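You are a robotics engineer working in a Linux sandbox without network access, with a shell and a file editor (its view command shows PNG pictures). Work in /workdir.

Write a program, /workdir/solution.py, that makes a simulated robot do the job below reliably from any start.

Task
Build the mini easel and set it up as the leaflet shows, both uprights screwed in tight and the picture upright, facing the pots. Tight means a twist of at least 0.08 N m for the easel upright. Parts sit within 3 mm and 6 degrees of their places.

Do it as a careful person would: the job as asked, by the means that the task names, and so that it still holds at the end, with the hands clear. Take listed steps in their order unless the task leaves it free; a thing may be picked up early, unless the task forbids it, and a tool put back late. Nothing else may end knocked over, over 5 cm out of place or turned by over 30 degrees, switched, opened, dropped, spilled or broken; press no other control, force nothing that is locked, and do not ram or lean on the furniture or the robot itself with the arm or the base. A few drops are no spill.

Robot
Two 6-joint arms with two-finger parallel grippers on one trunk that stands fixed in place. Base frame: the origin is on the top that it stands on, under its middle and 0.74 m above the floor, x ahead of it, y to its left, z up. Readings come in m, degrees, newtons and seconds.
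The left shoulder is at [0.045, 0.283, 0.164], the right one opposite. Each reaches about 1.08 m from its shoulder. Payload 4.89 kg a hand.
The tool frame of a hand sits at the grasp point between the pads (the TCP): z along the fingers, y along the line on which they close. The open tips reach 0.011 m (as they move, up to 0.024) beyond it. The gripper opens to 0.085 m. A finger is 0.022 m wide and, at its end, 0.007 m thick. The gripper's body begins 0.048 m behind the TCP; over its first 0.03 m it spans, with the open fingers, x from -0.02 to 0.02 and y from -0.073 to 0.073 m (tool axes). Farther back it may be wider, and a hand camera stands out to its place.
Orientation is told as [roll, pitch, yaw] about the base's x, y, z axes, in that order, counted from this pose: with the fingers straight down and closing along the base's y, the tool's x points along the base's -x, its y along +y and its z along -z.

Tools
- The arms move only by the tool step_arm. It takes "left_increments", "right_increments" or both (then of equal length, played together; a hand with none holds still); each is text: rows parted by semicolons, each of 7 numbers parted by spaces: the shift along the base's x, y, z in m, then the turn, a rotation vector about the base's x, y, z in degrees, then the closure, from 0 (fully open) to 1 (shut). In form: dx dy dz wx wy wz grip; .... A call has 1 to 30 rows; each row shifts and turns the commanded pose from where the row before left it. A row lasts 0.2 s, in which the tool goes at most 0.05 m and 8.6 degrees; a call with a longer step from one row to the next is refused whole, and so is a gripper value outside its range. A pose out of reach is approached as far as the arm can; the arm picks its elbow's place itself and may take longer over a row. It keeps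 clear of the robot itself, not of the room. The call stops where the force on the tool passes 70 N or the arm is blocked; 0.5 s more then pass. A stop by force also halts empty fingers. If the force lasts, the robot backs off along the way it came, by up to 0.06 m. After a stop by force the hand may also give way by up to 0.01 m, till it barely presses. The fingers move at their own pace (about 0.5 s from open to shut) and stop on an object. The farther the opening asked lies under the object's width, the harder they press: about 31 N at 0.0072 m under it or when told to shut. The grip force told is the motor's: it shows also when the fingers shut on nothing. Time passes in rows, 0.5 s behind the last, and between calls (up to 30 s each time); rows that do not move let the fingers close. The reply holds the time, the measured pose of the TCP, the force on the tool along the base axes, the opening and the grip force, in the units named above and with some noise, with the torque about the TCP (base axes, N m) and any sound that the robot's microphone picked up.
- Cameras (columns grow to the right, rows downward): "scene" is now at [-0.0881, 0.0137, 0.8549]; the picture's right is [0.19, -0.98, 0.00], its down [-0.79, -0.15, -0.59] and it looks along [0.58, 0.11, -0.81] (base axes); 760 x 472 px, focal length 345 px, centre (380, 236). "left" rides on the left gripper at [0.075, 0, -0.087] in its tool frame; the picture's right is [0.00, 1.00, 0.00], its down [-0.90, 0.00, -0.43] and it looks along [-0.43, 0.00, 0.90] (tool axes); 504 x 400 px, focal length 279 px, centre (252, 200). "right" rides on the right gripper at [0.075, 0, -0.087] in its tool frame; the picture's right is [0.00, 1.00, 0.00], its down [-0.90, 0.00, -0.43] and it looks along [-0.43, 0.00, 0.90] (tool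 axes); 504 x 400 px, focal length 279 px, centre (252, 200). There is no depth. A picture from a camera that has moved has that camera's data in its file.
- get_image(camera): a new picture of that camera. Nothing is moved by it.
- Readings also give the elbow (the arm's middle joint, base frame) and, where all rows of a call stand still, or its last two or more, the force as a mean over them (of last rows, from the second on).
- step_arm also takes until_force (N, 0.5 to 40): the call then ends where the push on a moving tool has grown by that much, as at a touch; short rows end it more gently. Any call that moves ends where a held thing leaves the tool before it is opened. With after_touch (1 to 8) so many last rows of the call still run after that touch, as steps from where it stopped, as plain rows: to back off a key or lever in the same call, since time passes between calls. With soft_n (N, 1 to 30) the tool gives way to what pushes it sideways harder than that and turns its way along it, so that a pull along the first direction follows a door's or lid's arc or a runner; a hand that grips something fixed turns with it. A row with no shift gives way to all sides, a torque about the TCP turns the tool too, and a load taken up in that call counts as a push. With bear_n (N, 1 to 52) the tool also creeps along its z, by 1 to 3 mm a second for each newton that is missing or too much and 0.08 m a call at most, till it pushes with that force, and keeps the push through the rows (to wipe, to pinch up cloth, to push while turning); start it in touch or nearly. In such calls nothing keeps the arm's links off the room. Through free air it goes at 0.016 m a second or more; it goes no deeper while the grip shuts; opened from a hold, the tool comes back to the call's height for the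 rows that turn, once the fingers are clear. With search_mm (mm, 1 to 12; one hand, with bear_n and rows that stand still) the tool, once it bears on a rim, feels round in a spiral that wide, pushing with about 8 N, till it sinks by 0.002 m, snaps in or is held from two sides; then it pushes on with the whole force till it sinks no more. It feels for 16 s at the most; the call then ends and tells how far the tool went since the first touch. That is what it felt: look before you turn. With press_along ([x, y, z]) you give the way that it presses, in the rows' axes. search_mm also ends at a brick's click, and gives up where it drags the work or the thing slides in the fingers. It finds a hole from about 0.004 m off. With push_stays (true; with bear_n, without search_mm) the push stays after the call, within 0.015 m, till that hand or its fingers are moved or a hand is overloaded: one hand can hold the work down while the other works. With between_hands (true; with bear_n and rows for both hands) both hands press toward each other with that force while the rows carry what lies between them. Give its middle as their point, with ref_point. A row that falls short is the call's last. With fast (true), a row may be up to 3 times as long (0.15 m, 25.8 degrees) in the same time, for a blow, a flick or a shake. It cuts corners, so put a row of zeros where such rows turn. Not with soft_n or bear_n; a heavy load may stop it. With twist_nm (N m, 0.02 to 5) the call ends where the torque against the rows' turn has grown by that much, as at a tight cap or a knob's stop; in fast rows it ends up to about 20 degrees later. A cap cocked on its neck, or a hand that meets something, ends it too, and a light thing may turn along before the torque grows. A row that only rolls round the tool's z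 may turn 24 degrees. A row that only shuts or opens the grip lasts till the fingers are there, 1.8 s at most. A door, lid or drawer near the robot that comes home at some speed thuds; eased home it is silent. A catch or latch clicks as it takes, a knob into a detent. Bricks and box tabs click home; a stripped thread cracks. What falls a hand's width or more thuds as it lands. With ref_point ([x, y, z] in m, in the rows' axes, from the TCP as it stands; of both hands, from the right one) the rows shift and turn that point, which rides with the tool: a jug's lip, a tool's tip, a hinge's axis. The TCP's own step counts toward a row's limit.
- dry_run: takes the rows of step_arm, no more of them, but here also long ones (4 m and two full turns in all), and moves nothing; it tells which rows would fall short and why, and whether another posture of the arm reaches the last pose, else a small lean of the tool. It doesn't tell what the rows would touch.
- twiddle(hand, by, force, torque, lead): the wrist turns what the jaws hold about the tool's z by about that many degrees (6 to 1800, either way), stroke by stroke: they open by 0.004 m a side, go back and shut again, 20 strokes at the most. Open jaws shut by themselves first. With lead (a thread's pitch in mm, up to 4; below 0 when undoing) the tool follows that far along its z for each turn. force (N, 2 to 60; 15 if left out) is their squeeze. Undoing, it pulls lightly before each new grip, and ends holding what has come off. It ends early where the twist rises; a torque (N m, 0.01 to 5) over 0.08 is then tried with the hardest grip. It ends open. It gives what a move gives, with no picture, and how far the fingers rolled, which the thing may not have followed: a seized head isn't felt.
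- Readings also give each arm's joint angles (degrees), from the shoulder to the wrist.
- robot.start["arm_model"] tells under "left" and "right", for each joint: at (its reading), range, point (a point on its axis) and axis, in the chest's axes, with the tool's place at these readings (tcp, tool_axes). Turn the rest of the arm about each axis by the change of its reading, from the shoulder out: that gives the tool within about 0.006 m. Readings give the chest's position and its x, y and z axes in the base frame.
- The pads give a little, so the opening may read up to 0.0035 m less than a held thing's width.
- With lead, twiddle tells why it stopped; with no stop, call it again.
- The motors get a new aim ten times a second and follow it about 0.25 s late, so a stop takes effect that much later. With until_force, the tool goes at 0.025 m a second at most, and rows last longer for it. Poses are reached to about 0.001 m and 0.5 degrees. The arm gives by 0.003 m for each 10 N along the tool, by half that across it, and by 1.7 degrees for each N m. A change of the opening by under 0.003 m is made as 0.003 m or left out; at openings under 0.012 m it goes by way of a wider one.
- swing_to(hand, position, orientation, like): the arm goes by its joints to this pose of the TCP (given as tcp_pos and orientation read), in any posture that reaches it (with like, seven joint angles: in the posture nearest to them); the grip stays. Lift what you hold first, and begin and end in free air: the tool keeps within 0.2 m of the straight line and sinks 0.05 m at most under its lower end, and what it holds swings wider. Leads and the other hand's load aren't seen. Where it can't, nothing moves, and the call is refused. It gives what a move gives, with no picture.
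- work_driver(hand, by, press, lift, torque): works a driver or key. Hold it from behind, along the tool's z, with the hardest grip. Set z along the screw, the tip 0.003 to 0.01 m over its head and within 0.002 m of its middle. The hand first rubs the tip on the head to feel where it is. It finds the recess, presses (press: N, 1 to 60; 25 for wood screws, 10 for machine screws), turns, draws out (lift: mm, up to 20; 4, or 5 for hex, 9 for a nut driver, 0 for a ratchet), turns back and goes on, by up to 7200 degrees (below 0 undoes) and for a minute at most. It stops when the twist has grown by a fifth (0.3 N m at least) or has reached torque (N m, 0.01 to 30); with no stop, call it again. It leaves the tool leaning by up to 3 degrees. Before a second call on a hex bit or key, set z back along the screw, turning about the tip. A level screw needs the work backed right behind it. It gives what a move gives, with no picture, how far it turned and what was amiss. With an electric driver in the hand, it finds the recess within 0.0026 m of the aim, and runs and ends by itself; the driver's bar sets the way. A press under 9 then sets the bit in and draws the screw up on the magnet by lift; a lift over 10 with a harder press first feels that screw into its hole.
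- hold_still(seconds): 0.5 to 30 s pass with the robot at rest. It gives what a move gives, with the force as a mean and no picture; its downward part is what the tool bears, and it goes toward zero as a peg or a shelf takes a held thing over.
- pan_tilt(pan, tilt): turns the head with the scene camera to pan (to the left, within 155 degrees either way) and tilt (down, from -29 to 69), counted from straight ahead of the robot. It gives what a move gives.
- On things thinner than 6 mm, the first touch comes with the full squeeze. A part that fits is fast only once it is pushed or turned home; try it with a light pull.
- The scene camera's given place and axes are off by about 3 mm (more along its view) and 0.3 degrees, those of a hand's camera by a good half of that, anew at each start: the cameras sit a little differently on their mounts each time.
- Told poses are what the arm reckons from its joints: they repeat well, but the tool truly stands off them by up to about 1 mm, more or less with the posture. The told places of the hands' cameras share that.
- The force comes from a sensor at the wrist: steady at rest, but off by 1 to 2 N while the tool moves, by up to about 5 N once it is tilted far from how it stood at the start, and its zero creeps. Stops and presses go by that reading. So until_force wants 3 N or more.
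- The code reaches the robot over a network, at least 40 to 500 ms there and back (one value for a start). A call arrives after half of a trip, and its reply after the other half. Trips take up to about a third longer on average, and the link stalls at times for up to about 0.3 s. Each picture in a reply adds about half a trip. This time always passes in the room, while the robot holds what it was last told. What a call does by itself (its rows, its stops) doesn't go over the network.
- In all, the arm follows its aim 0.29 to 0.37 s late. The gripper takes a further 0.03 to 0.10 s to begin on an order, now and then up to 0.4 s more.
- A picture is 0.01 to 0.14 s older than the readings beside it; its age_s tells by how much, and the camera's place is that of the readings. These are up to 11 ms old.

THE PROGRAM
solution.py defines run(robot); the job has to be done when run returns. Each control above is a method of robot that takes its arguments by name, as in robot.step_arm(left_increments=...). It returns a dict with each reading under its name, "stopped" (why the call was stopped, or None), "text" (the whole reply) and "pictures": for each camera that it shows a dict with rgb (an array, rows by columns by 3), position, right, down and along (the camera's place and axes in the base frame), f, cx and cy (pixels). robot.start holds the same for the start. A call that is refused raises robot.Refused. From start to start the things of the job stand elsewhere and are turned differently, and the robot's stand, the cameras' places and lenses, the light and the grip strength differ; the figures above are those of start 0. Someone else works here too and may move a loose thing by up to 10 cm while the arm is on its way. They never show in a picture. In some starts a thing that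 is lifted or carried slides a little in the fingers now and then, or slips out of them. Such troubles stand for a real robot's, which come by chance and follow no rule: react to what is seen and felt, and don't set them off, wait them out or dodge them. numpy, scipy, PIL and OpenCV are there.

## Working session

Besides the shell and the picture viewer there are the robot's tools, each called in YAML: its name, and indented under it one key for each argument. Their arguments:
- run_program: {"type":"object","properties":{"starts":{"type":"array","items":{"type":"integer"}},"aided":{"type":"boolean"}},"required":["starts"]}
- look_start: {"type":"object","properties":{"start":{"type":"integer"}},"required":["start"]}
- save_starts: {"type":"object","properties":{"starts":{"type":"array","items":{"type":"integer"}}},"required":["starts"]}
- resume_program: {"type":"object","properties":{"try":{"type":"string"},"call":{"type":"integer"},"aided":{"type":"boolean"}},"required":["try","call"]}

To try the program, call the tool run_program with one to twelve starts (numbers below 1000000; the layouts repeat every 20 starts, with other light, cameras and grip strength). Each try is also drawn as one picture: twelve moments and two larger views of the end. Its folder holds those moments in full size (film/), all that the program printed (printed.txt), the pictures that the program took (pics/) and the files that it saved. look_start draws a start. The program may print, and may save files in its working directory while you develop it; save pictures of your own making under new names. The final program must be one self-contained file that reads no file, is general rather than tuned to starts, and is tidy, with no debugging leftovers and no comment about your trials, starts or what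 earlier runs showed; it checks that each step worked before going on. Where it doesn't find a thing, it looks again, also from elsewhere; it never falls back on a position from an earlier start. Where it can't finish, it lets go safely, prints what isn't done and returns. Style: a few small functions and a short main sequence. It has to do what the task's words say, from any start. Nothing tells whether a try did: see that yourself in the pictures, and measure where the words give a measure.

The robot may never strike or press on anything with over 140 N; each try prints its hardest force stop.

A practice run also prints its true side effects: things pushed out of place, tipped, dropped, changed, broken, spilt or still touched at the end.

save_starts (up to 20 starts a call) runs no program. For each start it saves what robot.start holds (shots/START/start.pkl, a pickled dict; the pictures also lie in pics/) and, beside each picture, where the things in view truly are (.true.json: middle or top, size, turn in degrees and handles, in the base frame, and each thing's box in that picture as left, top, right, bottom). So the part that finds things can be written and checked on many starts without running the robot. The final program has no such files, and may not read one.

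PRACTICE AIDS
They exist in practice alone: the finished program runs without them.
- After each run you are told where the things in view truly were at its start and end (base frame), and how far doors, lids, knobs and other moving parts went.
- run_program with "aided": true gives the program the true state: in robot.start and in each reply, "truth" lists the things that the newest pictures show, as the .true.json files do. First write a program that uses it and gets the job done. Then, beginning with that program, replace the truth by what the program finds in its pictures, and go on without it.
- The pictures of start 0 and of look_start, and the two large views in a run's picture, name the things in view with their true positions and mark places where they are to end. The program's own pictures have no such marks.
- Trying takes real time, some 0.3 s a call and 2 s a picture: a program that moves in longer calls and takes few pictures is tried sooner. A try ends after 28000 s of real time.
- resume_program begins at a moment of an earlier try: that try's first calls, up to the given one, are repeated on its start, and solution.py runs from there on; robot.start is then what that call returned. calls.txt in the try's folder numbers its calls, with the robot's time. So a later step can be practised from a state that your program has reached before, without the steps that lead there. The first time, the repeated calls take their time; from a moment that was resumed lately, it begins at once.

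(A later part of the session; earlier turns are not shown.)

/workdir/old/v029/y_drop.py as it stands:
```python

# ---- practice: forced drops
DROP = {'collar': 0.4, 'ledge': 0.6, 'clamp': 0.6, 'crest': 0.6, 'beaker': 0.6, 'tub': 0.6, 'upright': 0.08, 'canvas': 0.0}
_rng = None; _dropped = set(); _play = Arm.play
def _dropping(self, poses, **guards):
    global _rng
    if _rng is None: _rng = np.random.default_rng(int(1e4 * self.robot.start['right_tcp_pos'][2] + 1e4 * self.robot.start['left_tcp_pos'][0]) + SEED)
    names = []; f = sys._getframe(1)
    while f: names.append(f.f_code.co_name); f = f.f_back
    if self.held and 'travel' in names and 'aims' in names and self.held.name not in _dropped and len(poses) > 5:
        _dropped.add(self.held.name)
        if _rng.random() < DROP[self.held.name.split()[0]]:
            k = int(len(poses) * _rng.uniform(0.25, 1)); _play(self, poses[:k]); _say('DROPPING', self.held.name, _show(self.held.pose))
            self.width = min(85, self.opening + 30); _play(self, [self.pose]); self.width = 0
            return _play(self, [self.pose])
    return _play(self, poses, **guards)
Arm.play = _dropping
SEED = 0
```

```bash
cd /workdir && ls && ls src && wc -l src/*.py && cat src/g_handle.py
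```

```text
__pycache__
all_truth.txt
b51.sh
base0.py
base1.py
diag.py
dv.py
dv2.py
dvdraw.py
ed.py
kin.py
lay.py
lg.sh
lib.py
lib.sh
lk.py
log.txt
m.sh
mk.sh
mk2.sh
mock.py
mock0.py
mont.py
old
ov.py
pics
pp.py
runs
shape.py
shots
slides.py
solution.py
src
st.py
start0
supp.py
t1.py
t10.py
t11.py
t2.py
t20.py
t21.py
t22.py
t23.py
t3.py
t30.py
t31.py
t32.py
t33.py
t4.py
t40.py
t41.py
t42.py
t43.py
t44.py
t45.py
t46.py
t47.py
t48.py
t49.py
t5.py
t50.py
t51.py
t52.py
t53.py
t6.py
t7.py
t8.py
t9.py
tm.py
view
a_geo.py
b_parts.py
c_robot.py
d_arm.py
e_see.py
f_bench.py
g_handle.py
h_main.py
x_debug.py
y_drop.py
y_room.py
  198 src/a_geo.py
  109 src/b_parts.py
   95 src/c_robot.py
  202 src/d_arm.py
  271 src/e_see.py
  221 src/f_bench.py
  326 src/g_handle.py
   63 src/h_main.py
   69 src/x_debug.py
   22 src/y_drop.py
    6 src/y_room.py
 1582 total


# ---------------------------------------------------------------- handling things

LIFT, HOVER, UNFIT = 70 * Z, 28, -50


def ease(bench, arm, part, tools, way, opening, beside=None):
    """For each tool pose, how well the arm can come in from that far along the way (-inf where it cannot)."""
    if not len(tools):
        return np.zeros(0)
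    steps = np.array([shift(*way * share) for share in np.linspace(0, 1, int(norm(way) / 30) + 2)])
    beside = arm.other.home if beside is None else beside
    room = arm.room(steps[:, None] @ tools, bench.things(part), opening, beside=beside, snug=True)
    room = room.reshape(len(steps), -1).min(0)
    strain = 0.04 * angle(tools[:, :3, 2], -Z) + 0.01 * np.abs(arm_balls(arm.side, tools)[2])
    return np.where(room > 0, np.minimum(room, 18) - strain - 12 * arm.doubts(tools), -np.inf)


def placings(bench, arm, part, hold, width):
    """The tool poses that put the part, held so, in its place from above, and how well each goes (-inf if not at all)."""
    tools = bench.place_of(part) @ part.twins @ inv(hold)
    tools = tools[tools[:, 2, 2] < -0.25]
    return tools, ease(bench, arm, part, tools, (STEPS[part.name][1] + HOVER) * Z, width + 14)


def holds(bench, part):
    """Each arm with each grasp and its width, and how well the part can be built in so (below UNFIT if not at all)."""
    return [(arm, tool, width, placings(bench, arm, part, inv(tool), width)[1].max(initial=3 * UNFIT) - rank / 2)
            for arm, (rank, (tool, width)) in product(bench.arms, enumerate(part.grasps))]


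def picks(bench, part, where, choices):
    """The ways to take the part from that pose, the best first, as (score, arm, grasp, width, opening)."""
    found = []
    for (arm, tool, width, placing), spare in product(choices, (18, 10)):
        grasps = (part.twins @ tool)[(where @ part.twins @ tool)[:, 2, 2] < -0.25]
        scores = ease(bench, arm, part, where @ grasps, LIFT, width + spare)
        if scores.max(initial=-np.inf) > -np.inf:
            score = placing + scores.max() + spare / 3 + arm.side * np.clip(where[1, 3] / 50, -4, 4)
            found.append((score, arm, grasps[scores.argmax()], width, width + spare))
    return sorted(found, key=lambda pick: -pick[0])


def meetings(bench, giver, part, hold, opening, choices):
    """Yields tool poses that offer the part so that the other hand gets a grasp fit to build it in, with that grasp and its width."""
    taker, options = giver.other, []
    for (arm, tool, width, placing), twin in product(choices, part.twins[::max(1, len(part.twins) // 8)]):
        grip, hand = hold @ twin @ tool, hand_balls(round(width + 20))
        points = apply(grip @ np.array([SAME, shift(z=-30)]), hand[:, :3])
        if arm is taker and placing > UNFIT and gaps(points, hand[:, 3], [hand_at(SAME, opening + 24)], table=False).min() > 6:
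            options.append((placing, axes(Z - grip[:3, 2] + grip[:3, 3] / 1000, -Z - grip[:3, 2] + X / 20), tool, width))
    places = product((0, 35, -35), (0, 30, -30), (580, 520, 640), (80, 0))
    for (pitch, yaw, x, y), (_, frame, tool, width) in product(places, sorted(options, key=lambda option: -option[0])[:12]):
        offer = shift(x, giver.side * y, 370) @ turn(Z, yaw) @ turn(Y, pitch) @ axes(-giver.side * Y, Z) @ inv(frame)
        if giver.room(offer, bench.things(part), opening, apply(hold, part.skin), taker.home)[0] > 15:
            tools = offer @ hold @ part.twins @ tool
            room = taker.room(tools[:, None] @ np.array([SAME, shift(z=-60)]), bench.things(part), width + 20, beside=offer)
            room = room.reshape(-1, 2).min(1)
            scores = np.where(room > 6, np.minimum(room, 18) - 0.01 * np.abs(arm_balls(taker.side, tools)[2]), -np.inf)
            if scores.max() > -np.inf:
                yield offer, part.twins[scores.argmax()] @ tool, width


def close_in(arm, thing, tool, width, way):
    """From the start of the way in: feels its way to the thing and grips it."""
    start, goal = arm.pose, thing.pose @ tool
    near = shift(*unit(way) * 12) @ goal
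    arm.line(shift(*way * 0.7) @ goal)
    arm.play(np.concatenate([glide(arm.pose, near), glide(near, goal, pace=3)]), until_force=7)
    if norm(arm.pose[:3, 3] - goal[:3, 3]) < 4 and arm.take(thing, width):
        return
    arm.fingers(width + 18)
    arm.line(start, 15)
    raise Trouble('the fingers missed the %s' % thing.name)


def shoves(bench, part, choices):
    """Yields ways to push the part to where it can be gripped, the best first, as (arm, tool pose behind the part, push)."""
    points, centre, things = apply(part.pose, part.skin), part.centre(), bench.things(part)

    def is_free(push):
        swept = points + np.linspace(0.2, 1, 5)[:, None, None] * push
        return bench.on_table(centre + 1.5 * push[None]) and gaps(swept, 0, things, table=False).min() > -3

    def gain(push):
        headroom = gaps(centre + push + np.outer((60, 130), Z), 110, things, table=False).mean()
        return headroom - norm(push) / 5 + 60 * bool(picks(bench, part, shift(*push) @ part.pose, choices))

    for push in sorted(filter(is_free, (*circle(35, 16), *circle(70, 16), *circle(110, 16))), key=gain, reverse=True):
        way, side, tools = unit(push), np.cross(Z, unit(push)), []
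        for level, gap in product(np.linspace(points[:, 2].min() + 5, points[:, 2].max() - 5, 3), (22, 14)):
            touched = points[(points[:, 2] > level) & (np.abs((points - centre) @ side) < 15)]
            tip = (centre + way * (((touched - centre) @ way).min(initial=0) - gap)) * (1, 1, 0) + level * Z
            tools += [axes(lean - Z, facing, tip) @ shift(z=-finger_tip(0))
                      for lean, facing in product((0 * X, *circle(0.7, 8)), (way, -way, side, -side))]
        tools, push = np.array(tools), push + 18 * way
        for arm in (bench.arm_for(part), bench.arm_for(part).other):
            free = tools[ease(bench, arm, None, tools, LIFT, 0) > -np.inf]
            scores = ease(bench, arm, part, free, push, 0) - free[:, 2, 3] / 4
            if scores.max(initial=-np.inf) > -np.inf:
                yield arm, free[scores.argmax()], push


def dislodge(bench, part, choices):
    """With shut fingers, pushes a part that cannot be gripped where it lies toward free room."""
    for arm, tool, push in islice(shoves(bench, part, choices), 6):
        arm.width = 0
        bench.park(arm.other)
        if bench.go(arm, [shift(*LIFT) @ tool], 0):
            if not arm.line(tool, 5, until_force=7):
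                arm.line(shift(*push) @ tool, 5, until_force=10)
            arm.line(shift(*LIFT - 6 * unit(push)) @ arm.pose, 15)
            part.pose = None
            return


def fetch(bench, part):
    """Measures a loose part, or a like one that is better placed, and picks it up."""
    if part.pose is None:
        bench.survey(part)
    choices = holds(bench, part)
    alike = [other for other in bench.loose() if other.solids is part.solids and other.pose is not None]
    if len(alike) > 1:
        best = max(alike, key=lambda other: max([pick[0] for pick in picks(bench, other, other.pose, choices)], default=-np.inf))
        part.pose, best.pose = best.pose, part.pose
    part.decoys.append(part.centre())
    if bench.measure(part) > 0.9:
        part.decoys = []
    ways = picks(bench, part, part.pose, choices)
    leading = (way for way in ways if way[0] > UNFIT or next(meetings(bench, way[1], part, inv(way[2]), way[3], choices), None))
    for _, arm, tool, width, arm.width in chain(leading, ways[:8]):
        bench.park(arm.other)
        if bench.go(arm, [shift(*LIFT) @ part.pose @ tool], 0):
            bench.find_again(part, arm, FLAT)
            close_in(arm, part, tool, width, LIFT)
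            part.decoys = []
            arm.line(shift(*LIFT) @ arm.pose, 15)
            return
    dislodge(bench, part, choices)
    raise NoRoom('no grasp of the %s has room' % part.name)


def hand_over(bench, giver, part):
    """Passes the part to the other hand, which takes it so that it can be built in."""
    taker = giver.other
    for offer, tool, width in islice(meetings(bench, giver, part, giver.hold, giver.opening, holds(bench, part)), 6):
        bench.park(taker)
        if not bench.go(giver, [offer]):
            continue
        bench.measure_hold(giver)
        way, taker.width = -60 * (part.pose @ tool)[:3, 2], width + 20
        if bench.go(taker, [shift(*way) @ part.pose @ tool], 4):
            bench.find_again(part, taker, (3, 3, 3, 0.3, 0.3, 0.3))
            close_in(taker, part, tool, width, way)
            giver.release(24)
            giver.line(giver.pose @ shift(z=-70), 20)
            return
    raise BadHold('the %s cannot be built in as it is held' % part.name)


def aims(bench, arm, part, guess):
    """Brings the held part over its place. Yields the tool pose that should put it home, then others, each after a new look."""
    height, seat = STEPS[part.name][1], inv(bench.base.pose) @ guess @ arm.hold

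    def home():
        return bench.base.pose @ seat @ inv(arm.hold)

    def blur(tool):
        """How badly the base shows from there, and how much of the part has the base behind it."""
        base, eye = bench.base, (tool @ arm.eye)[:3, 3]
        behind = base.solids[0].hides(base.pose, eye, eye + 10 * (apply(tool @ arm.hold, part.skin) - eye))
        top = apply(base.pose, base.skin[base.skin[:, 2] == BASE_TOP][::4] + Z)
        return round(behind.mean() - arm.sight(tool, top, bench.things()), 1)

    for attempt, offset in enumerate([0 * X, 0 * X, *circle(1.5, 6)]):
        aside = [shift(*step + (height + rise) * Z) @ home() for rise in (50, 120) for step in (*circle(110, 8), *circle(170, 8))]
        bench.reach(arm, sorted(aside, key=blur))
        first = bench.measure_hold(arm, again=attempt > 0)
        bench.measure_easel([first])
        bench.reach(arm, [shift(z=height + HOVER) @ home()], 0)
        bench.measure_easel([first, bench.measure_hold(arm, again=True)])
        yield shift(*offset) @ home()
        arm.line(shift(z=height + HOVER + home()[2, 3] - arm.pose[2, 3]) @ arm.pose, 15)
    raise BadHold('the %s does not go home' % part.name)


def lower(arm, home, height):
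    """Lowers the held part until it meets something, gently at both ends. Returns how far it is from home."""
    for level, pace in ((height - 10, 3), (8, 20), (-3, 2)):
        if level < arm.pose[2, 3] - home[2, 3] - 3 and arm.line(shift(z=level) @ home, pace, until_force=8):
            break
    return arm.pose[2, 3] - home[2, 3]


def build_in(bench, arm, part):
    """Puts the held part in its place and lets go."""
    height = STEPS[part.name][1]
    tools, scores = placings(bench, arm, part, arm.hold, arm.opening)
    for home in aims(bench, arm, part, tools[scores.argmax()]):
        try:
            if not arm.settle(shift(z=height + 6) @ home) or lower(arm, home, height) > 4.5:
                continue
        except Slipped:
            print('the %s slipped over its place' % part.name)
        arm.held = None
        arm.fingers(arm.grip_width + 14)
        arm.line(shift(z=height + 40) @ home, 20)
        return


def touch(arm, home):
    """Sets the stud down from over this pose, and returns the height at which the tool comes to rest (nan if it does not)."""
    arm.settle(shift(z=STUD_LENGTH + 4) @ home)
    arm.line(home, 1.5, until_force=4)
    for _ in range(3):
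        arm.play([arm.pose] * 4, bear_n=4)
        if arm.force[2] > 2.2:
            return arm.pose[2, 3]
    return np.nan


def screw_in(bench, arm, rod):
    """Feels for the socket, where the stud sinks deeper than on the wood beside it, and screws the rod in until it is tight."""
    tools, scores = placings(bench, arm, rod, arm.hold, 16)
    miss = np.abs(arm_balls(arm.side, tools)[2] + 120) + 360 * (scores == -np.inf)
    for home in aims(bench, arm, rod, tools[miss.argmin()]):
        surface = touch(arm, shift(*-10 * bench.base.pose[:3, 1]) @ home)
        arm.line(shift(z=9) @ arm.pose, 10)
        if touch(arm, home) < surface - 0.8:
            break
    arm.held = None
    arm.play([arm.pose @ turn(Z, 8 * row) for row in range(1, 31)], bear_n=4)
    arm.width = 30
    for _ in range(3):
        reply = arm.call('twiddle', hand=arm.name, by=1080, lead=PITCH, torque=0.12)
        tight = 'twist' in str(reply['stopped'])
        if tight:
            break
    else:
        arm.take(rod, 16)
    arm.line(shift(z=60) @ arm.pose, 15)
    if not tight:
        raise Trouble('the %s does not get tight' % rod.name)


def install(bench, part):
    """One step of the leaflet, from wherever the part is now."""
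    if not bench.holder(part):
        maybe_home = part.pose is None or norm(between(bench.place_of(part), part.pose)[:3]) < 10
        if maybe_home and bench.confirm(part, bench.arm_for(bench.base)):
            return
        fetch(bench, part)
    arm = bench.holder(part)
    if placings(bench, arm, part, arm.hold, arm.opening)[1].max(initial=-np.inf) == -np.inf:
        hand_over(bench, arm, part)
        arm = arm.other
    (screw_in if 'upright' in part.name else build_in)(bench, arm, part)
    if not bench.confirm(part, arm):
        raise Trouble('the %s is not in its place' % part.name)


def free_places(bench, part):
    """Poses in which the part could rest on the bare table, from the middle outward."""
    spots = [np.array([x, y, 0]) for x in range(360, 660, 35) for y in np.arange(80, 1130, 35) + bench.edge]
    for rest, place in product(part.rests, sorted(spots, key=lambda spot: norm(spot - (550, part.centre()[1] / 2, 0)))):
        middle = apply(rest, [part.middle])[0] * (1, 1, 0) + apply(rest, part.corners)[:, 2].min() * Z
        yaws = [0] if len(part.twins) > 2 and rest[2, 2] > 0.9 else range(0, 360, 30)
        poses = np.array([shift(*place) @ turn(Z, yaw) @ shift(*-middle) @ rest for yaw in yaws])
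        points = apply(poses, part.skin)
        yield from poses[bench.on_table(points) & (gaps(points, 0, bench.things(part), table=False).min(1) > 15)]


def set_down(bench, arm):
    """Stands what the arm holds on a free spot, if possible on one from where it can be taken and built in."""
    part, options = arm.held, []
    choices = [choice for choice in holds(bench, part) if choice[3] > UNFIT]
    for place in free_places(bench, part):
        tools = place @ part.twins @ inv(arm.hold)
        tools = tools[tools[:, 2, 2] < -0.3]
        scores = ease(bench, arm, part, tools, LIFT, arm.opening + 14)
        if scores.max(initial=0) > 0:
            later = [pick[0] for pick in picks(bench, part, place, choices)]
            options.append((min(scores.max(), 8) + max(later, default=UNFIT) - len(options) / 3, tools[scores.argmax()]))
            if len(options) > (8 if later else 60):
                break
    bench.reach(arm, [shift(*LIFT) @ tool for _, tool in sorted(options, key=lambda option: -option[0])], 0)
    lower(arm, shift(*-LIFT) @ arm.pose, 15)
    arm.release()
    arm.line(shift(*LIFT) @ arm.pose, 20)


def grip_leaflet(bench, goal):
    """Takes the leaflet by its upper edge, so that the arm has room all the way to the goal. Returns the arm."""
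    leaflet, options = bench.leaflet, []
    stations = glide(leaflet.pose, goal, pace=30)
    ghosts = [leaflet.at(frame) for frame in (leaflet.pose, stations[len(stations) // 2], goal)]
    for arm, (tool, width) in product(bench.arms, leaflet.grasps):
        way = -60 * (leaflet.pose @ tool)[:3, 2]
        scores = [ease(bench, arm, leaflet, (frame @ tool)[None], way, 40)[0] for frame in (leaflet.pose, goal)]
        scores += [3 * gaps(*arm_balls(arm.side, (ghost.pose @ tool)[None])[:2], [ghost]).min() for ghost in ghosts]
        if min(scores) > 0:
            options.append((min(scores) - abs(tool[0, 3]) / 50, arm, tool, width, way))
    for _, arm, tool, width, way in sorted(options, key=lambda option: -option[0]):
        arm.width = 40
        bench.park(arm.other, ghosts)
        if bench.go(arm, [shift(*way) @ leaflet.pose @ tool], 0):
            close_in(arm, leaflet, tool, width, way)
            return arm
    raise NoRoom('the leaflet cannot be taken hold of')


def slide_leaflet(bench, goal):
    """Slides the leaflet's stand over the table to the goal."""
    leaflet = bench.leaflet
    bench.survey(leaflet)
    arm = grip_leaflet(bench, goal)
    try:
        arm.line(goal @ inv(arm.hold), 10)
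    finally:
        arm.release(36)
        arm.line(arm.pose @ shift(z=-60), 15)
    bench.park(arm)
    bench.update([bench.picture()], [leaflet])
    if leaflet.pose is None or norm(between(leaflet.pose, goal) * (1, 1, 0, 0, 0, 2)) > 25:
        raise Trouble('the leaflet is not where it should be')
```

```bash
cd /workdir && cat src/f_bench.py src/h_main.py src/y_drop.py
```

```text
# ---------------------------------------------------------------- finding things

class Bench:
    """The two arms, and all that is known of the table."""

    def __init__(self, robot):
        self.robot, self.arms = robot, (Arm(robot, 'left'), Arm(robot, 'right'))
        self.arms[0].other, self.arms[1].other = self.arms[::-1]
        self.parts, self.leaflet, self.fixtures = make_parts(), make_leaflet(), []
        self.base, self.seated, self.tones = self.parts['base'], [], {}

    def things(self, *but):
        return [thing for thing in (self.leaflet, *self.parts.values(), *self.fixtures)
                if thing.pose is not None and thing not in but]

    def loose(self):
        held = [arm.held for arm in self.arms]
        return [thing for thing in (self.leaflet, *self.parts.values()) if thing not in self.seated + held]

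    def holder(self, part):
        return next((arm for arm in self.arms if arm.held is part), None)

    def on_table(self, points):
        return (points[..., 0].max(-1) < 690) & (np.abs(points[..., 1] - self.edge - 600).max(-1) < 570)

    def arm_for(self, thing):
        return self.arms[int(thing.centre()[1] < 0)]

    def picture(self, arm=None):
        name = arm.name if arm else 'scene'
        view = View(self.robot.get_image(camera=name)['pictures'][name], self.arms, arm, self.tones.get(name))
        self.tones[name] = view.tone
        return view

    def go(self, arm, goals, margin=10, ghosts=()):
        """Takes the arm to the first of these poses that has room and a free way, and tells whether there was one.

        ghosts: things to come, for which the pose has to leave room too.
        """
        load = apply(arm.hold, arm.held.skin) if arm.held else None
        roomy = (goal for goal in goals if arm.room(goal, [*self.things(arm.held), *ghosts], load=load)[0] > margin)
        return any(arm.travel(goal, self.things()) for goal in islice(roomy, 6))

    def park(self, arm, ghosts=()):
        """Takes the arm to a high place on its own side, from where it overlooks that half of the table."""
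        if np.allclose(arm.pose, arm.home, atol=0.05) and arm.room(arm.pose, [*self.things(arm.held), *ghosts])[0] > 10:
            return
        places = [*product((480, 430), (330, 260, 190)), *product((560, 640, 720), (330, 420, 240))]
        if self.go(arm, [viewpoint((x, arm.side * y, 0), 470, 0, 12) for x, y in places], 15, ghosts):
            arm.home = arm.pose

    def reach(self, arm, goals, margin=10):
        """Like go, with the other arm out of the way first."""
        self.park(arm.other)
        if not self.go(arm, goals, margin):
            raise NoRoom('the %s arm has no free way' % arm.name)

    def reseat(self):
        for part in self.seated:
            part.pose = None if self.base.pose is None else self.place_of(part)

    def search(self, thing, views):
        """Finds a thing anywhere on the table or on the base, or leaves its pose None."""
        best, spreads = (0, None), [FLAT] if thing in (self.base, self.leaflet) else [LEVEL, LOOSE]
        for thing.pose, match in (found for rest in thing.rests for found in spot(thing, rest, views, self.things(thing), self.edge)):
            support, score = refine(thing, views, self.things(), spreads, 12 + thing.radius / 20)
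            if thing.on_decoy() or gaps(apply(thing.pose, thing.skin), 0, {self.base} & {*self.things(thing)}, table=False).min() < -8:
                continue
            if support > 0.6 and score + match > best[0]:
                best = score + match, thing.pose
            if support > 0.8 and match > 0.5:
                break
        thing.pose = best[1]

    def update(self, views, things):
        """Forgets those of the things that are not where they were, and searches for all that are missing."""
        for thing in things:
            if thing.pose is not None and (thing.on_decoy() or fit([thing], views, self.things(), FLAT, 4)[0] < 0.55):
                thing.pose = None
        self.reseat()
        for thing in things:
            if thing.pose is None:
                self.search(thing, views)
                self.reseat()

    def survey(self, *wanted):
        """Looks over the table, and from other places as long as something is missing."""
        for arm in self.arms:
            self.park(arm)
        views = [self.picture(arm) for arm in (*self.arms, None)]
        self.update(views, self.loose())
        for (x, y), arm in product([(500, 100), (320, 350), (560, 480), (640, 200)], self.arms):
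            if any(thing.pose is None for thing in self.loose()):
                self.park(arm.other)
                if self.go(arm, [viewpoint((x, arm.side * y, 0), 440, yaw, 12) for yaw in (0, 60, -60, 120, -120)]):
                    views = views[-5:] + [self.picture(arm), self.picture()]
                    self.update(views, [thing for thing in self.loose() if thing.pose is None])
        for thing in wanted:
            if thing.pose is None:
                thing.decoys = []
                self.search(thing, views)
            if thing.pose is None:
                raise Trouble('the %s is nowhere to be seen' % thing.name)

    def look(self, arm, thing, count):
        """Close pictures of a thing, from well apart directions."""
        centre, points, views = thing.centre(), apply(thing.pose, thing.skin[::5]), []
        tools = np.array([viewpoint(centre, distance + thing.radius, yaw, tilt)
                          for distance in (150, 230) for yaw in range(0, 360, 30) for tilt in (-15, 40)])
        room = arm.room(tools, self.things(), beside=arm.other.home)
        tools, room = tools[room > 20], room[room > 20]
        if not len(tools):
            raise NoRoom('the %s arm cannot get a view of the %s' % (arm.name, thing.name))
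        rays = (tools @ arm.eye)[:, :3, 3] - centre
        worth = [arm.sight(tool, points, self.things(thing)) for tool in tools] - norm(rays, axis=1) / 400 + room / 80
        worth -= arm.doubts(tools)
        rolls = arm_balls(arm.side, tools)[2]
        for _ in range(count):
            effort = np.abs(rolls - arm_balls(arm.side, arm.pose[None])[2]) + angle(tools[:, :3, 2], arm.pose[:3, 2])
            self.reach(arm, tools[np.argsort(effort / 500 - worth)[:8]])
            views.append(self.picture(arm))
            worth += np.minimum(angle(rays, views[-1].camera[:3, 3] - centre), 40) / 40
        return views

    def measure(self, part):
        """Measures a loose part from close by, and tells its ways of lying apart. Returns the confirmed share of its outline."""
        views, things, centre = self.look(self.arm_for(part), part, 3), self.things(), part.centre()
        starts = [part.pose] + [found for rest in part.rests for found, _ in spot(part, rest, views, self.things(part), self.edge)
                                if norm(apply(found, [part.middle])[0, :2] - centre[:2]) < 20 + part.radius / 2]
        tries = []
        for rank, part.pose in enumerate(starts):
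            refine(part, views, things, [LEVEL, LOOSE], 8)
            support, score = refine(part, views, things, [LEVEL, LOOSE], 2)
            sunk = np.clip(-gaps(apply(part.pose, part.corners), 0, self.things(part)).min(), 1.5, 8)
            tries.append((score - sunk / 50 - 0.03 * bool(rank), support, part.pose))
        _, support, part.pose = max(tries, key=lambda tried: tried[0])
        if support < 0.62:
            part.pose = None
            raise Trouble('the %s is not where it was' % part.name)
        part.pose = shift(z=max(0, -apply(part.pose, part.corners)[:, 2].min())) @ part.pose
        return support

    def find_again(self, part, arm, spread):
        """A last look at a part, from where the arm is."""
        view = self.picture(arm)
        for reach in (5, 2):
            support = fit([part], [view], self.things(), spread, reach)[0]
        if support < 0.6:
            raise Trouble('the %s has moved' % part.name)

    def measure_easel(self, views):
        group = [self.base] + [part for part in self.seated if 'upright' in part.name]
        for reach in (6, 2):
            support = fit(group, views, self.things(*[arm.held for arm in self.arms]), FLAT, reach)[0]
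            self.reseat()
        if support < 0.55:
            raise Trouble('the easel is not where it was')

    def measure_hold(self, arm, again=False):
        """Measures how the held thing sits in the fingers. Returns the picture, with that thing masked out."""
        view, thing, pivot = self.picture(arm), arm.held, arm.pose @ shift(z=10)
        before = apply(thing.pose, thing.corners)
        support = fit([thing], [view], self.things(), np.array(GRIPPED) / 8, 2, pivot)[0] if again else 0
        best = support, support, thing.pose
        for swing, sag in product((0, 9, -9, 18, -18), np.arange(0, thing.radius / 4, 8)):
            if best[1] < 0.92:
                thing.pose = pivot @ shift(*-sag * pivot[2, :3] * (1, 0, 1)) @ turn(Y, swing) @ shift(z=-10) @ arm.hold
                for reach in (6, 2):
                    support = fit([thing], [view], self.things(), GRIPPED, reach, pivot)[0]
                slid = norm(apply(thing.pose, thing.corners) - before, axis=1).max()
                best = max(best, (support - np.sqrt(slid) / 20, support, thing.pose), key=lambda tried: tried[0])
        if best[1] < 0.55:
            raise BadHold('the %s has moved in the fingers' % thing.name)
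        thing.pose, arm.hold = best[2], inv(arm.pose) @ best[2]
        view.free = view.without([thing], 4)
        return view

    def place_of(self, part):
        return self.base.pose @ shift(*STEPS[part.name][0])

    def confirm(self, part, arm):
        """Looks whether the part sits in its place, and counts it as built in if so."""
        for count in (2, 3):
            part.pose = self.place_of(part)
            views = self.look(arm, part, count)
            self.measure_easel(views)
            part.pose = self.place_of(part)
            for reach in (6, 2):
                support = fit([part], views, self.things(), (4, 4, 4, 1, 1, 1), reach)[0]
            if support < 0.72:
                part.pose = None
            elif norm(between(self.place_of(part), part.pose)[:3]) < 2.5:
                self.seated.append(part)
                self.reseat()
                return True
        return False

    def calibrate(self, arm):
        """Corrects the camera's mount by pictures of the base from three sides."""
        views = []
        for yaw in (90, -90, 170 * arm.side):
            self.reach(arm, [viewpoint(self.base.centre(), distance, yaw + off) for off in (0, 25, -25) for distance in (280, 340)])
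            views.append(self.picture(arm))
        refine(self.base, views, self.things(), [FLAT], 8)
        if fit([self.base], views, self.things(), FLAT, 4, calibrate=True)[0] < 0.7:
            arm.mount = SAME
            raise Trouble('the base is not where it was')

    def take_stock(self):
        """The first look: the leaflet and the table's edge, then all the parts and their boards."""
        view = self.picture()
        self.edge = table_edge(view)
        self.fixtures = make_room(self.edge)
        self.update([view], [self.leaflet, self.base, self.parts['canvas']])
        self.survey(self.leaflet, self.base)
        for name, board in make_boards().items():
            if self.parts[name].pose is not None:
                marker = self.parts[name].pose
                self.fixtures.append(board.at(shift(*marker[:2, 3]) @ turn(Z, heading(marker))))


# ---------------------------------------------------------------- the job

def persist(bench, step, *arguments, tries=10):
    """Does a step, and after a mishap takes a new look at the table and tries again."""
    trouble = None
    for attempt in range(tries):
        try:
            if trouble:
                bench.survey(bench.base)
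                if isinstance(trouble, BadHold) or attempt % 3 == 0:
                    empty_hands(bench)
            return step(*arguments)
        except Trouble as mishap:
            trouble = mishap
            print('%s: %s' % (step.__name__, trouble))
            for arm in bench.arms:
                if arm.pose is not arm.home and not isinstance(trouble, Slipped):
                    arm.mishaps.append(arm.pose)
    raise trouble


def empty_hands(bench):
    for arm in bench.arms:
        if arm.held:
            set_down(bench, arm)


def cramped(bench):
    """Whether the leaflet keeps an arm from reaching out over its side of the table."""
    return any(arm.room(shift(520, arm.side * 450, 100) @ DOWN, [bench.leaflet])[0] < 0 for arm in bench.arms)


def build(bench):
    """Follows the leaflet, which is slid out of the arms' way meanwhile if need be."""
    leaflet_place, moved = bench.leaflet.pose, cramped(bench)
    if moved:
        persist(bench, slide_leaflet, bench, shift(max(leaflet_place[0, 3], 200)) @ turn(Z, 90))
    try:
        for arm in bench.arms:
            persist(bench, bench.calibrate, arm)
        for name in STEPS:
            persist(bench, install, bench, bench.parts[name])
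    finally:
        persist(bench, empty_hands, bench)
        if moved:
            persist(bench, slide_leaflet, bench, leaflet_place)
        for arm in bench.arms:
            persist(bench, bench.park, arm)


def run(robot):
    bench = Bench(robot)
    try:
        for arm in bench.arms:
            arm.unfold()
        persist(bench, bench.take_stock)
        build(bench)
        print('The easel is built.')
    except Trouble as trouble:
        missing = [name for name in STEPS if bench.parts[name] not in bench.seated]
        print('Gave up, because %s. Not in place: %s.' % (trouble, ', '.join(missing) or 'the leaflet or the hands'))

# ---- practice: forced drops near the base
DROP = {'collar': 0.25, 'ledge': 0.45, 'clamp': 0.6, 'crest': 0.6, 'beaker': 0.4, 'tub': 0.4, 'upright': 0.08, 'canvas': 0.0}
_rng = None; _plan = {}; _play = Arm.play
def _dropping(self, poses, **guards):
    global _rng
    if _rng is None: _rng = np.random.default_rng(int(1e4 * self.robot.start['right_tcp_pos'][2] + 1e4 * self.robot.start['left_tcp_pos'][0]) + SEED)
    names = []; f = sys._getframe(1)
    while f: names.append(f.f_code.co_name); f = f.f_back
    if self.held and 'travel' in names and 'aims' in names:
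        name = self.held.name
        if name not in _plan: _plan[name] = (2 if _rng.random() < 0.6 else 1) if _rng.random() < DROP[name.split()[0]] else -1
        _plan[name] -= 1
        if _plan[name] == 0:
            near = np.flatnonzero(norm((poses @ self.hold)[:, :2, 3] - _state['bench'].base.pose[:2, 3], axis=1) < 150)
            k = _rng.choice(near) + 1 if len(near) else len(poses)
            _play(self, poses[:k]); _say('DROPPING', name, _show(self.held.pose))
            self.width = min(85, self.opening + 30); _play(self, [self.pose]); self.width = 0
            return _play(self, [self.pose])
    return _play(self, poses, **guards)
Arm.play = _dropping
SEED = 1
```

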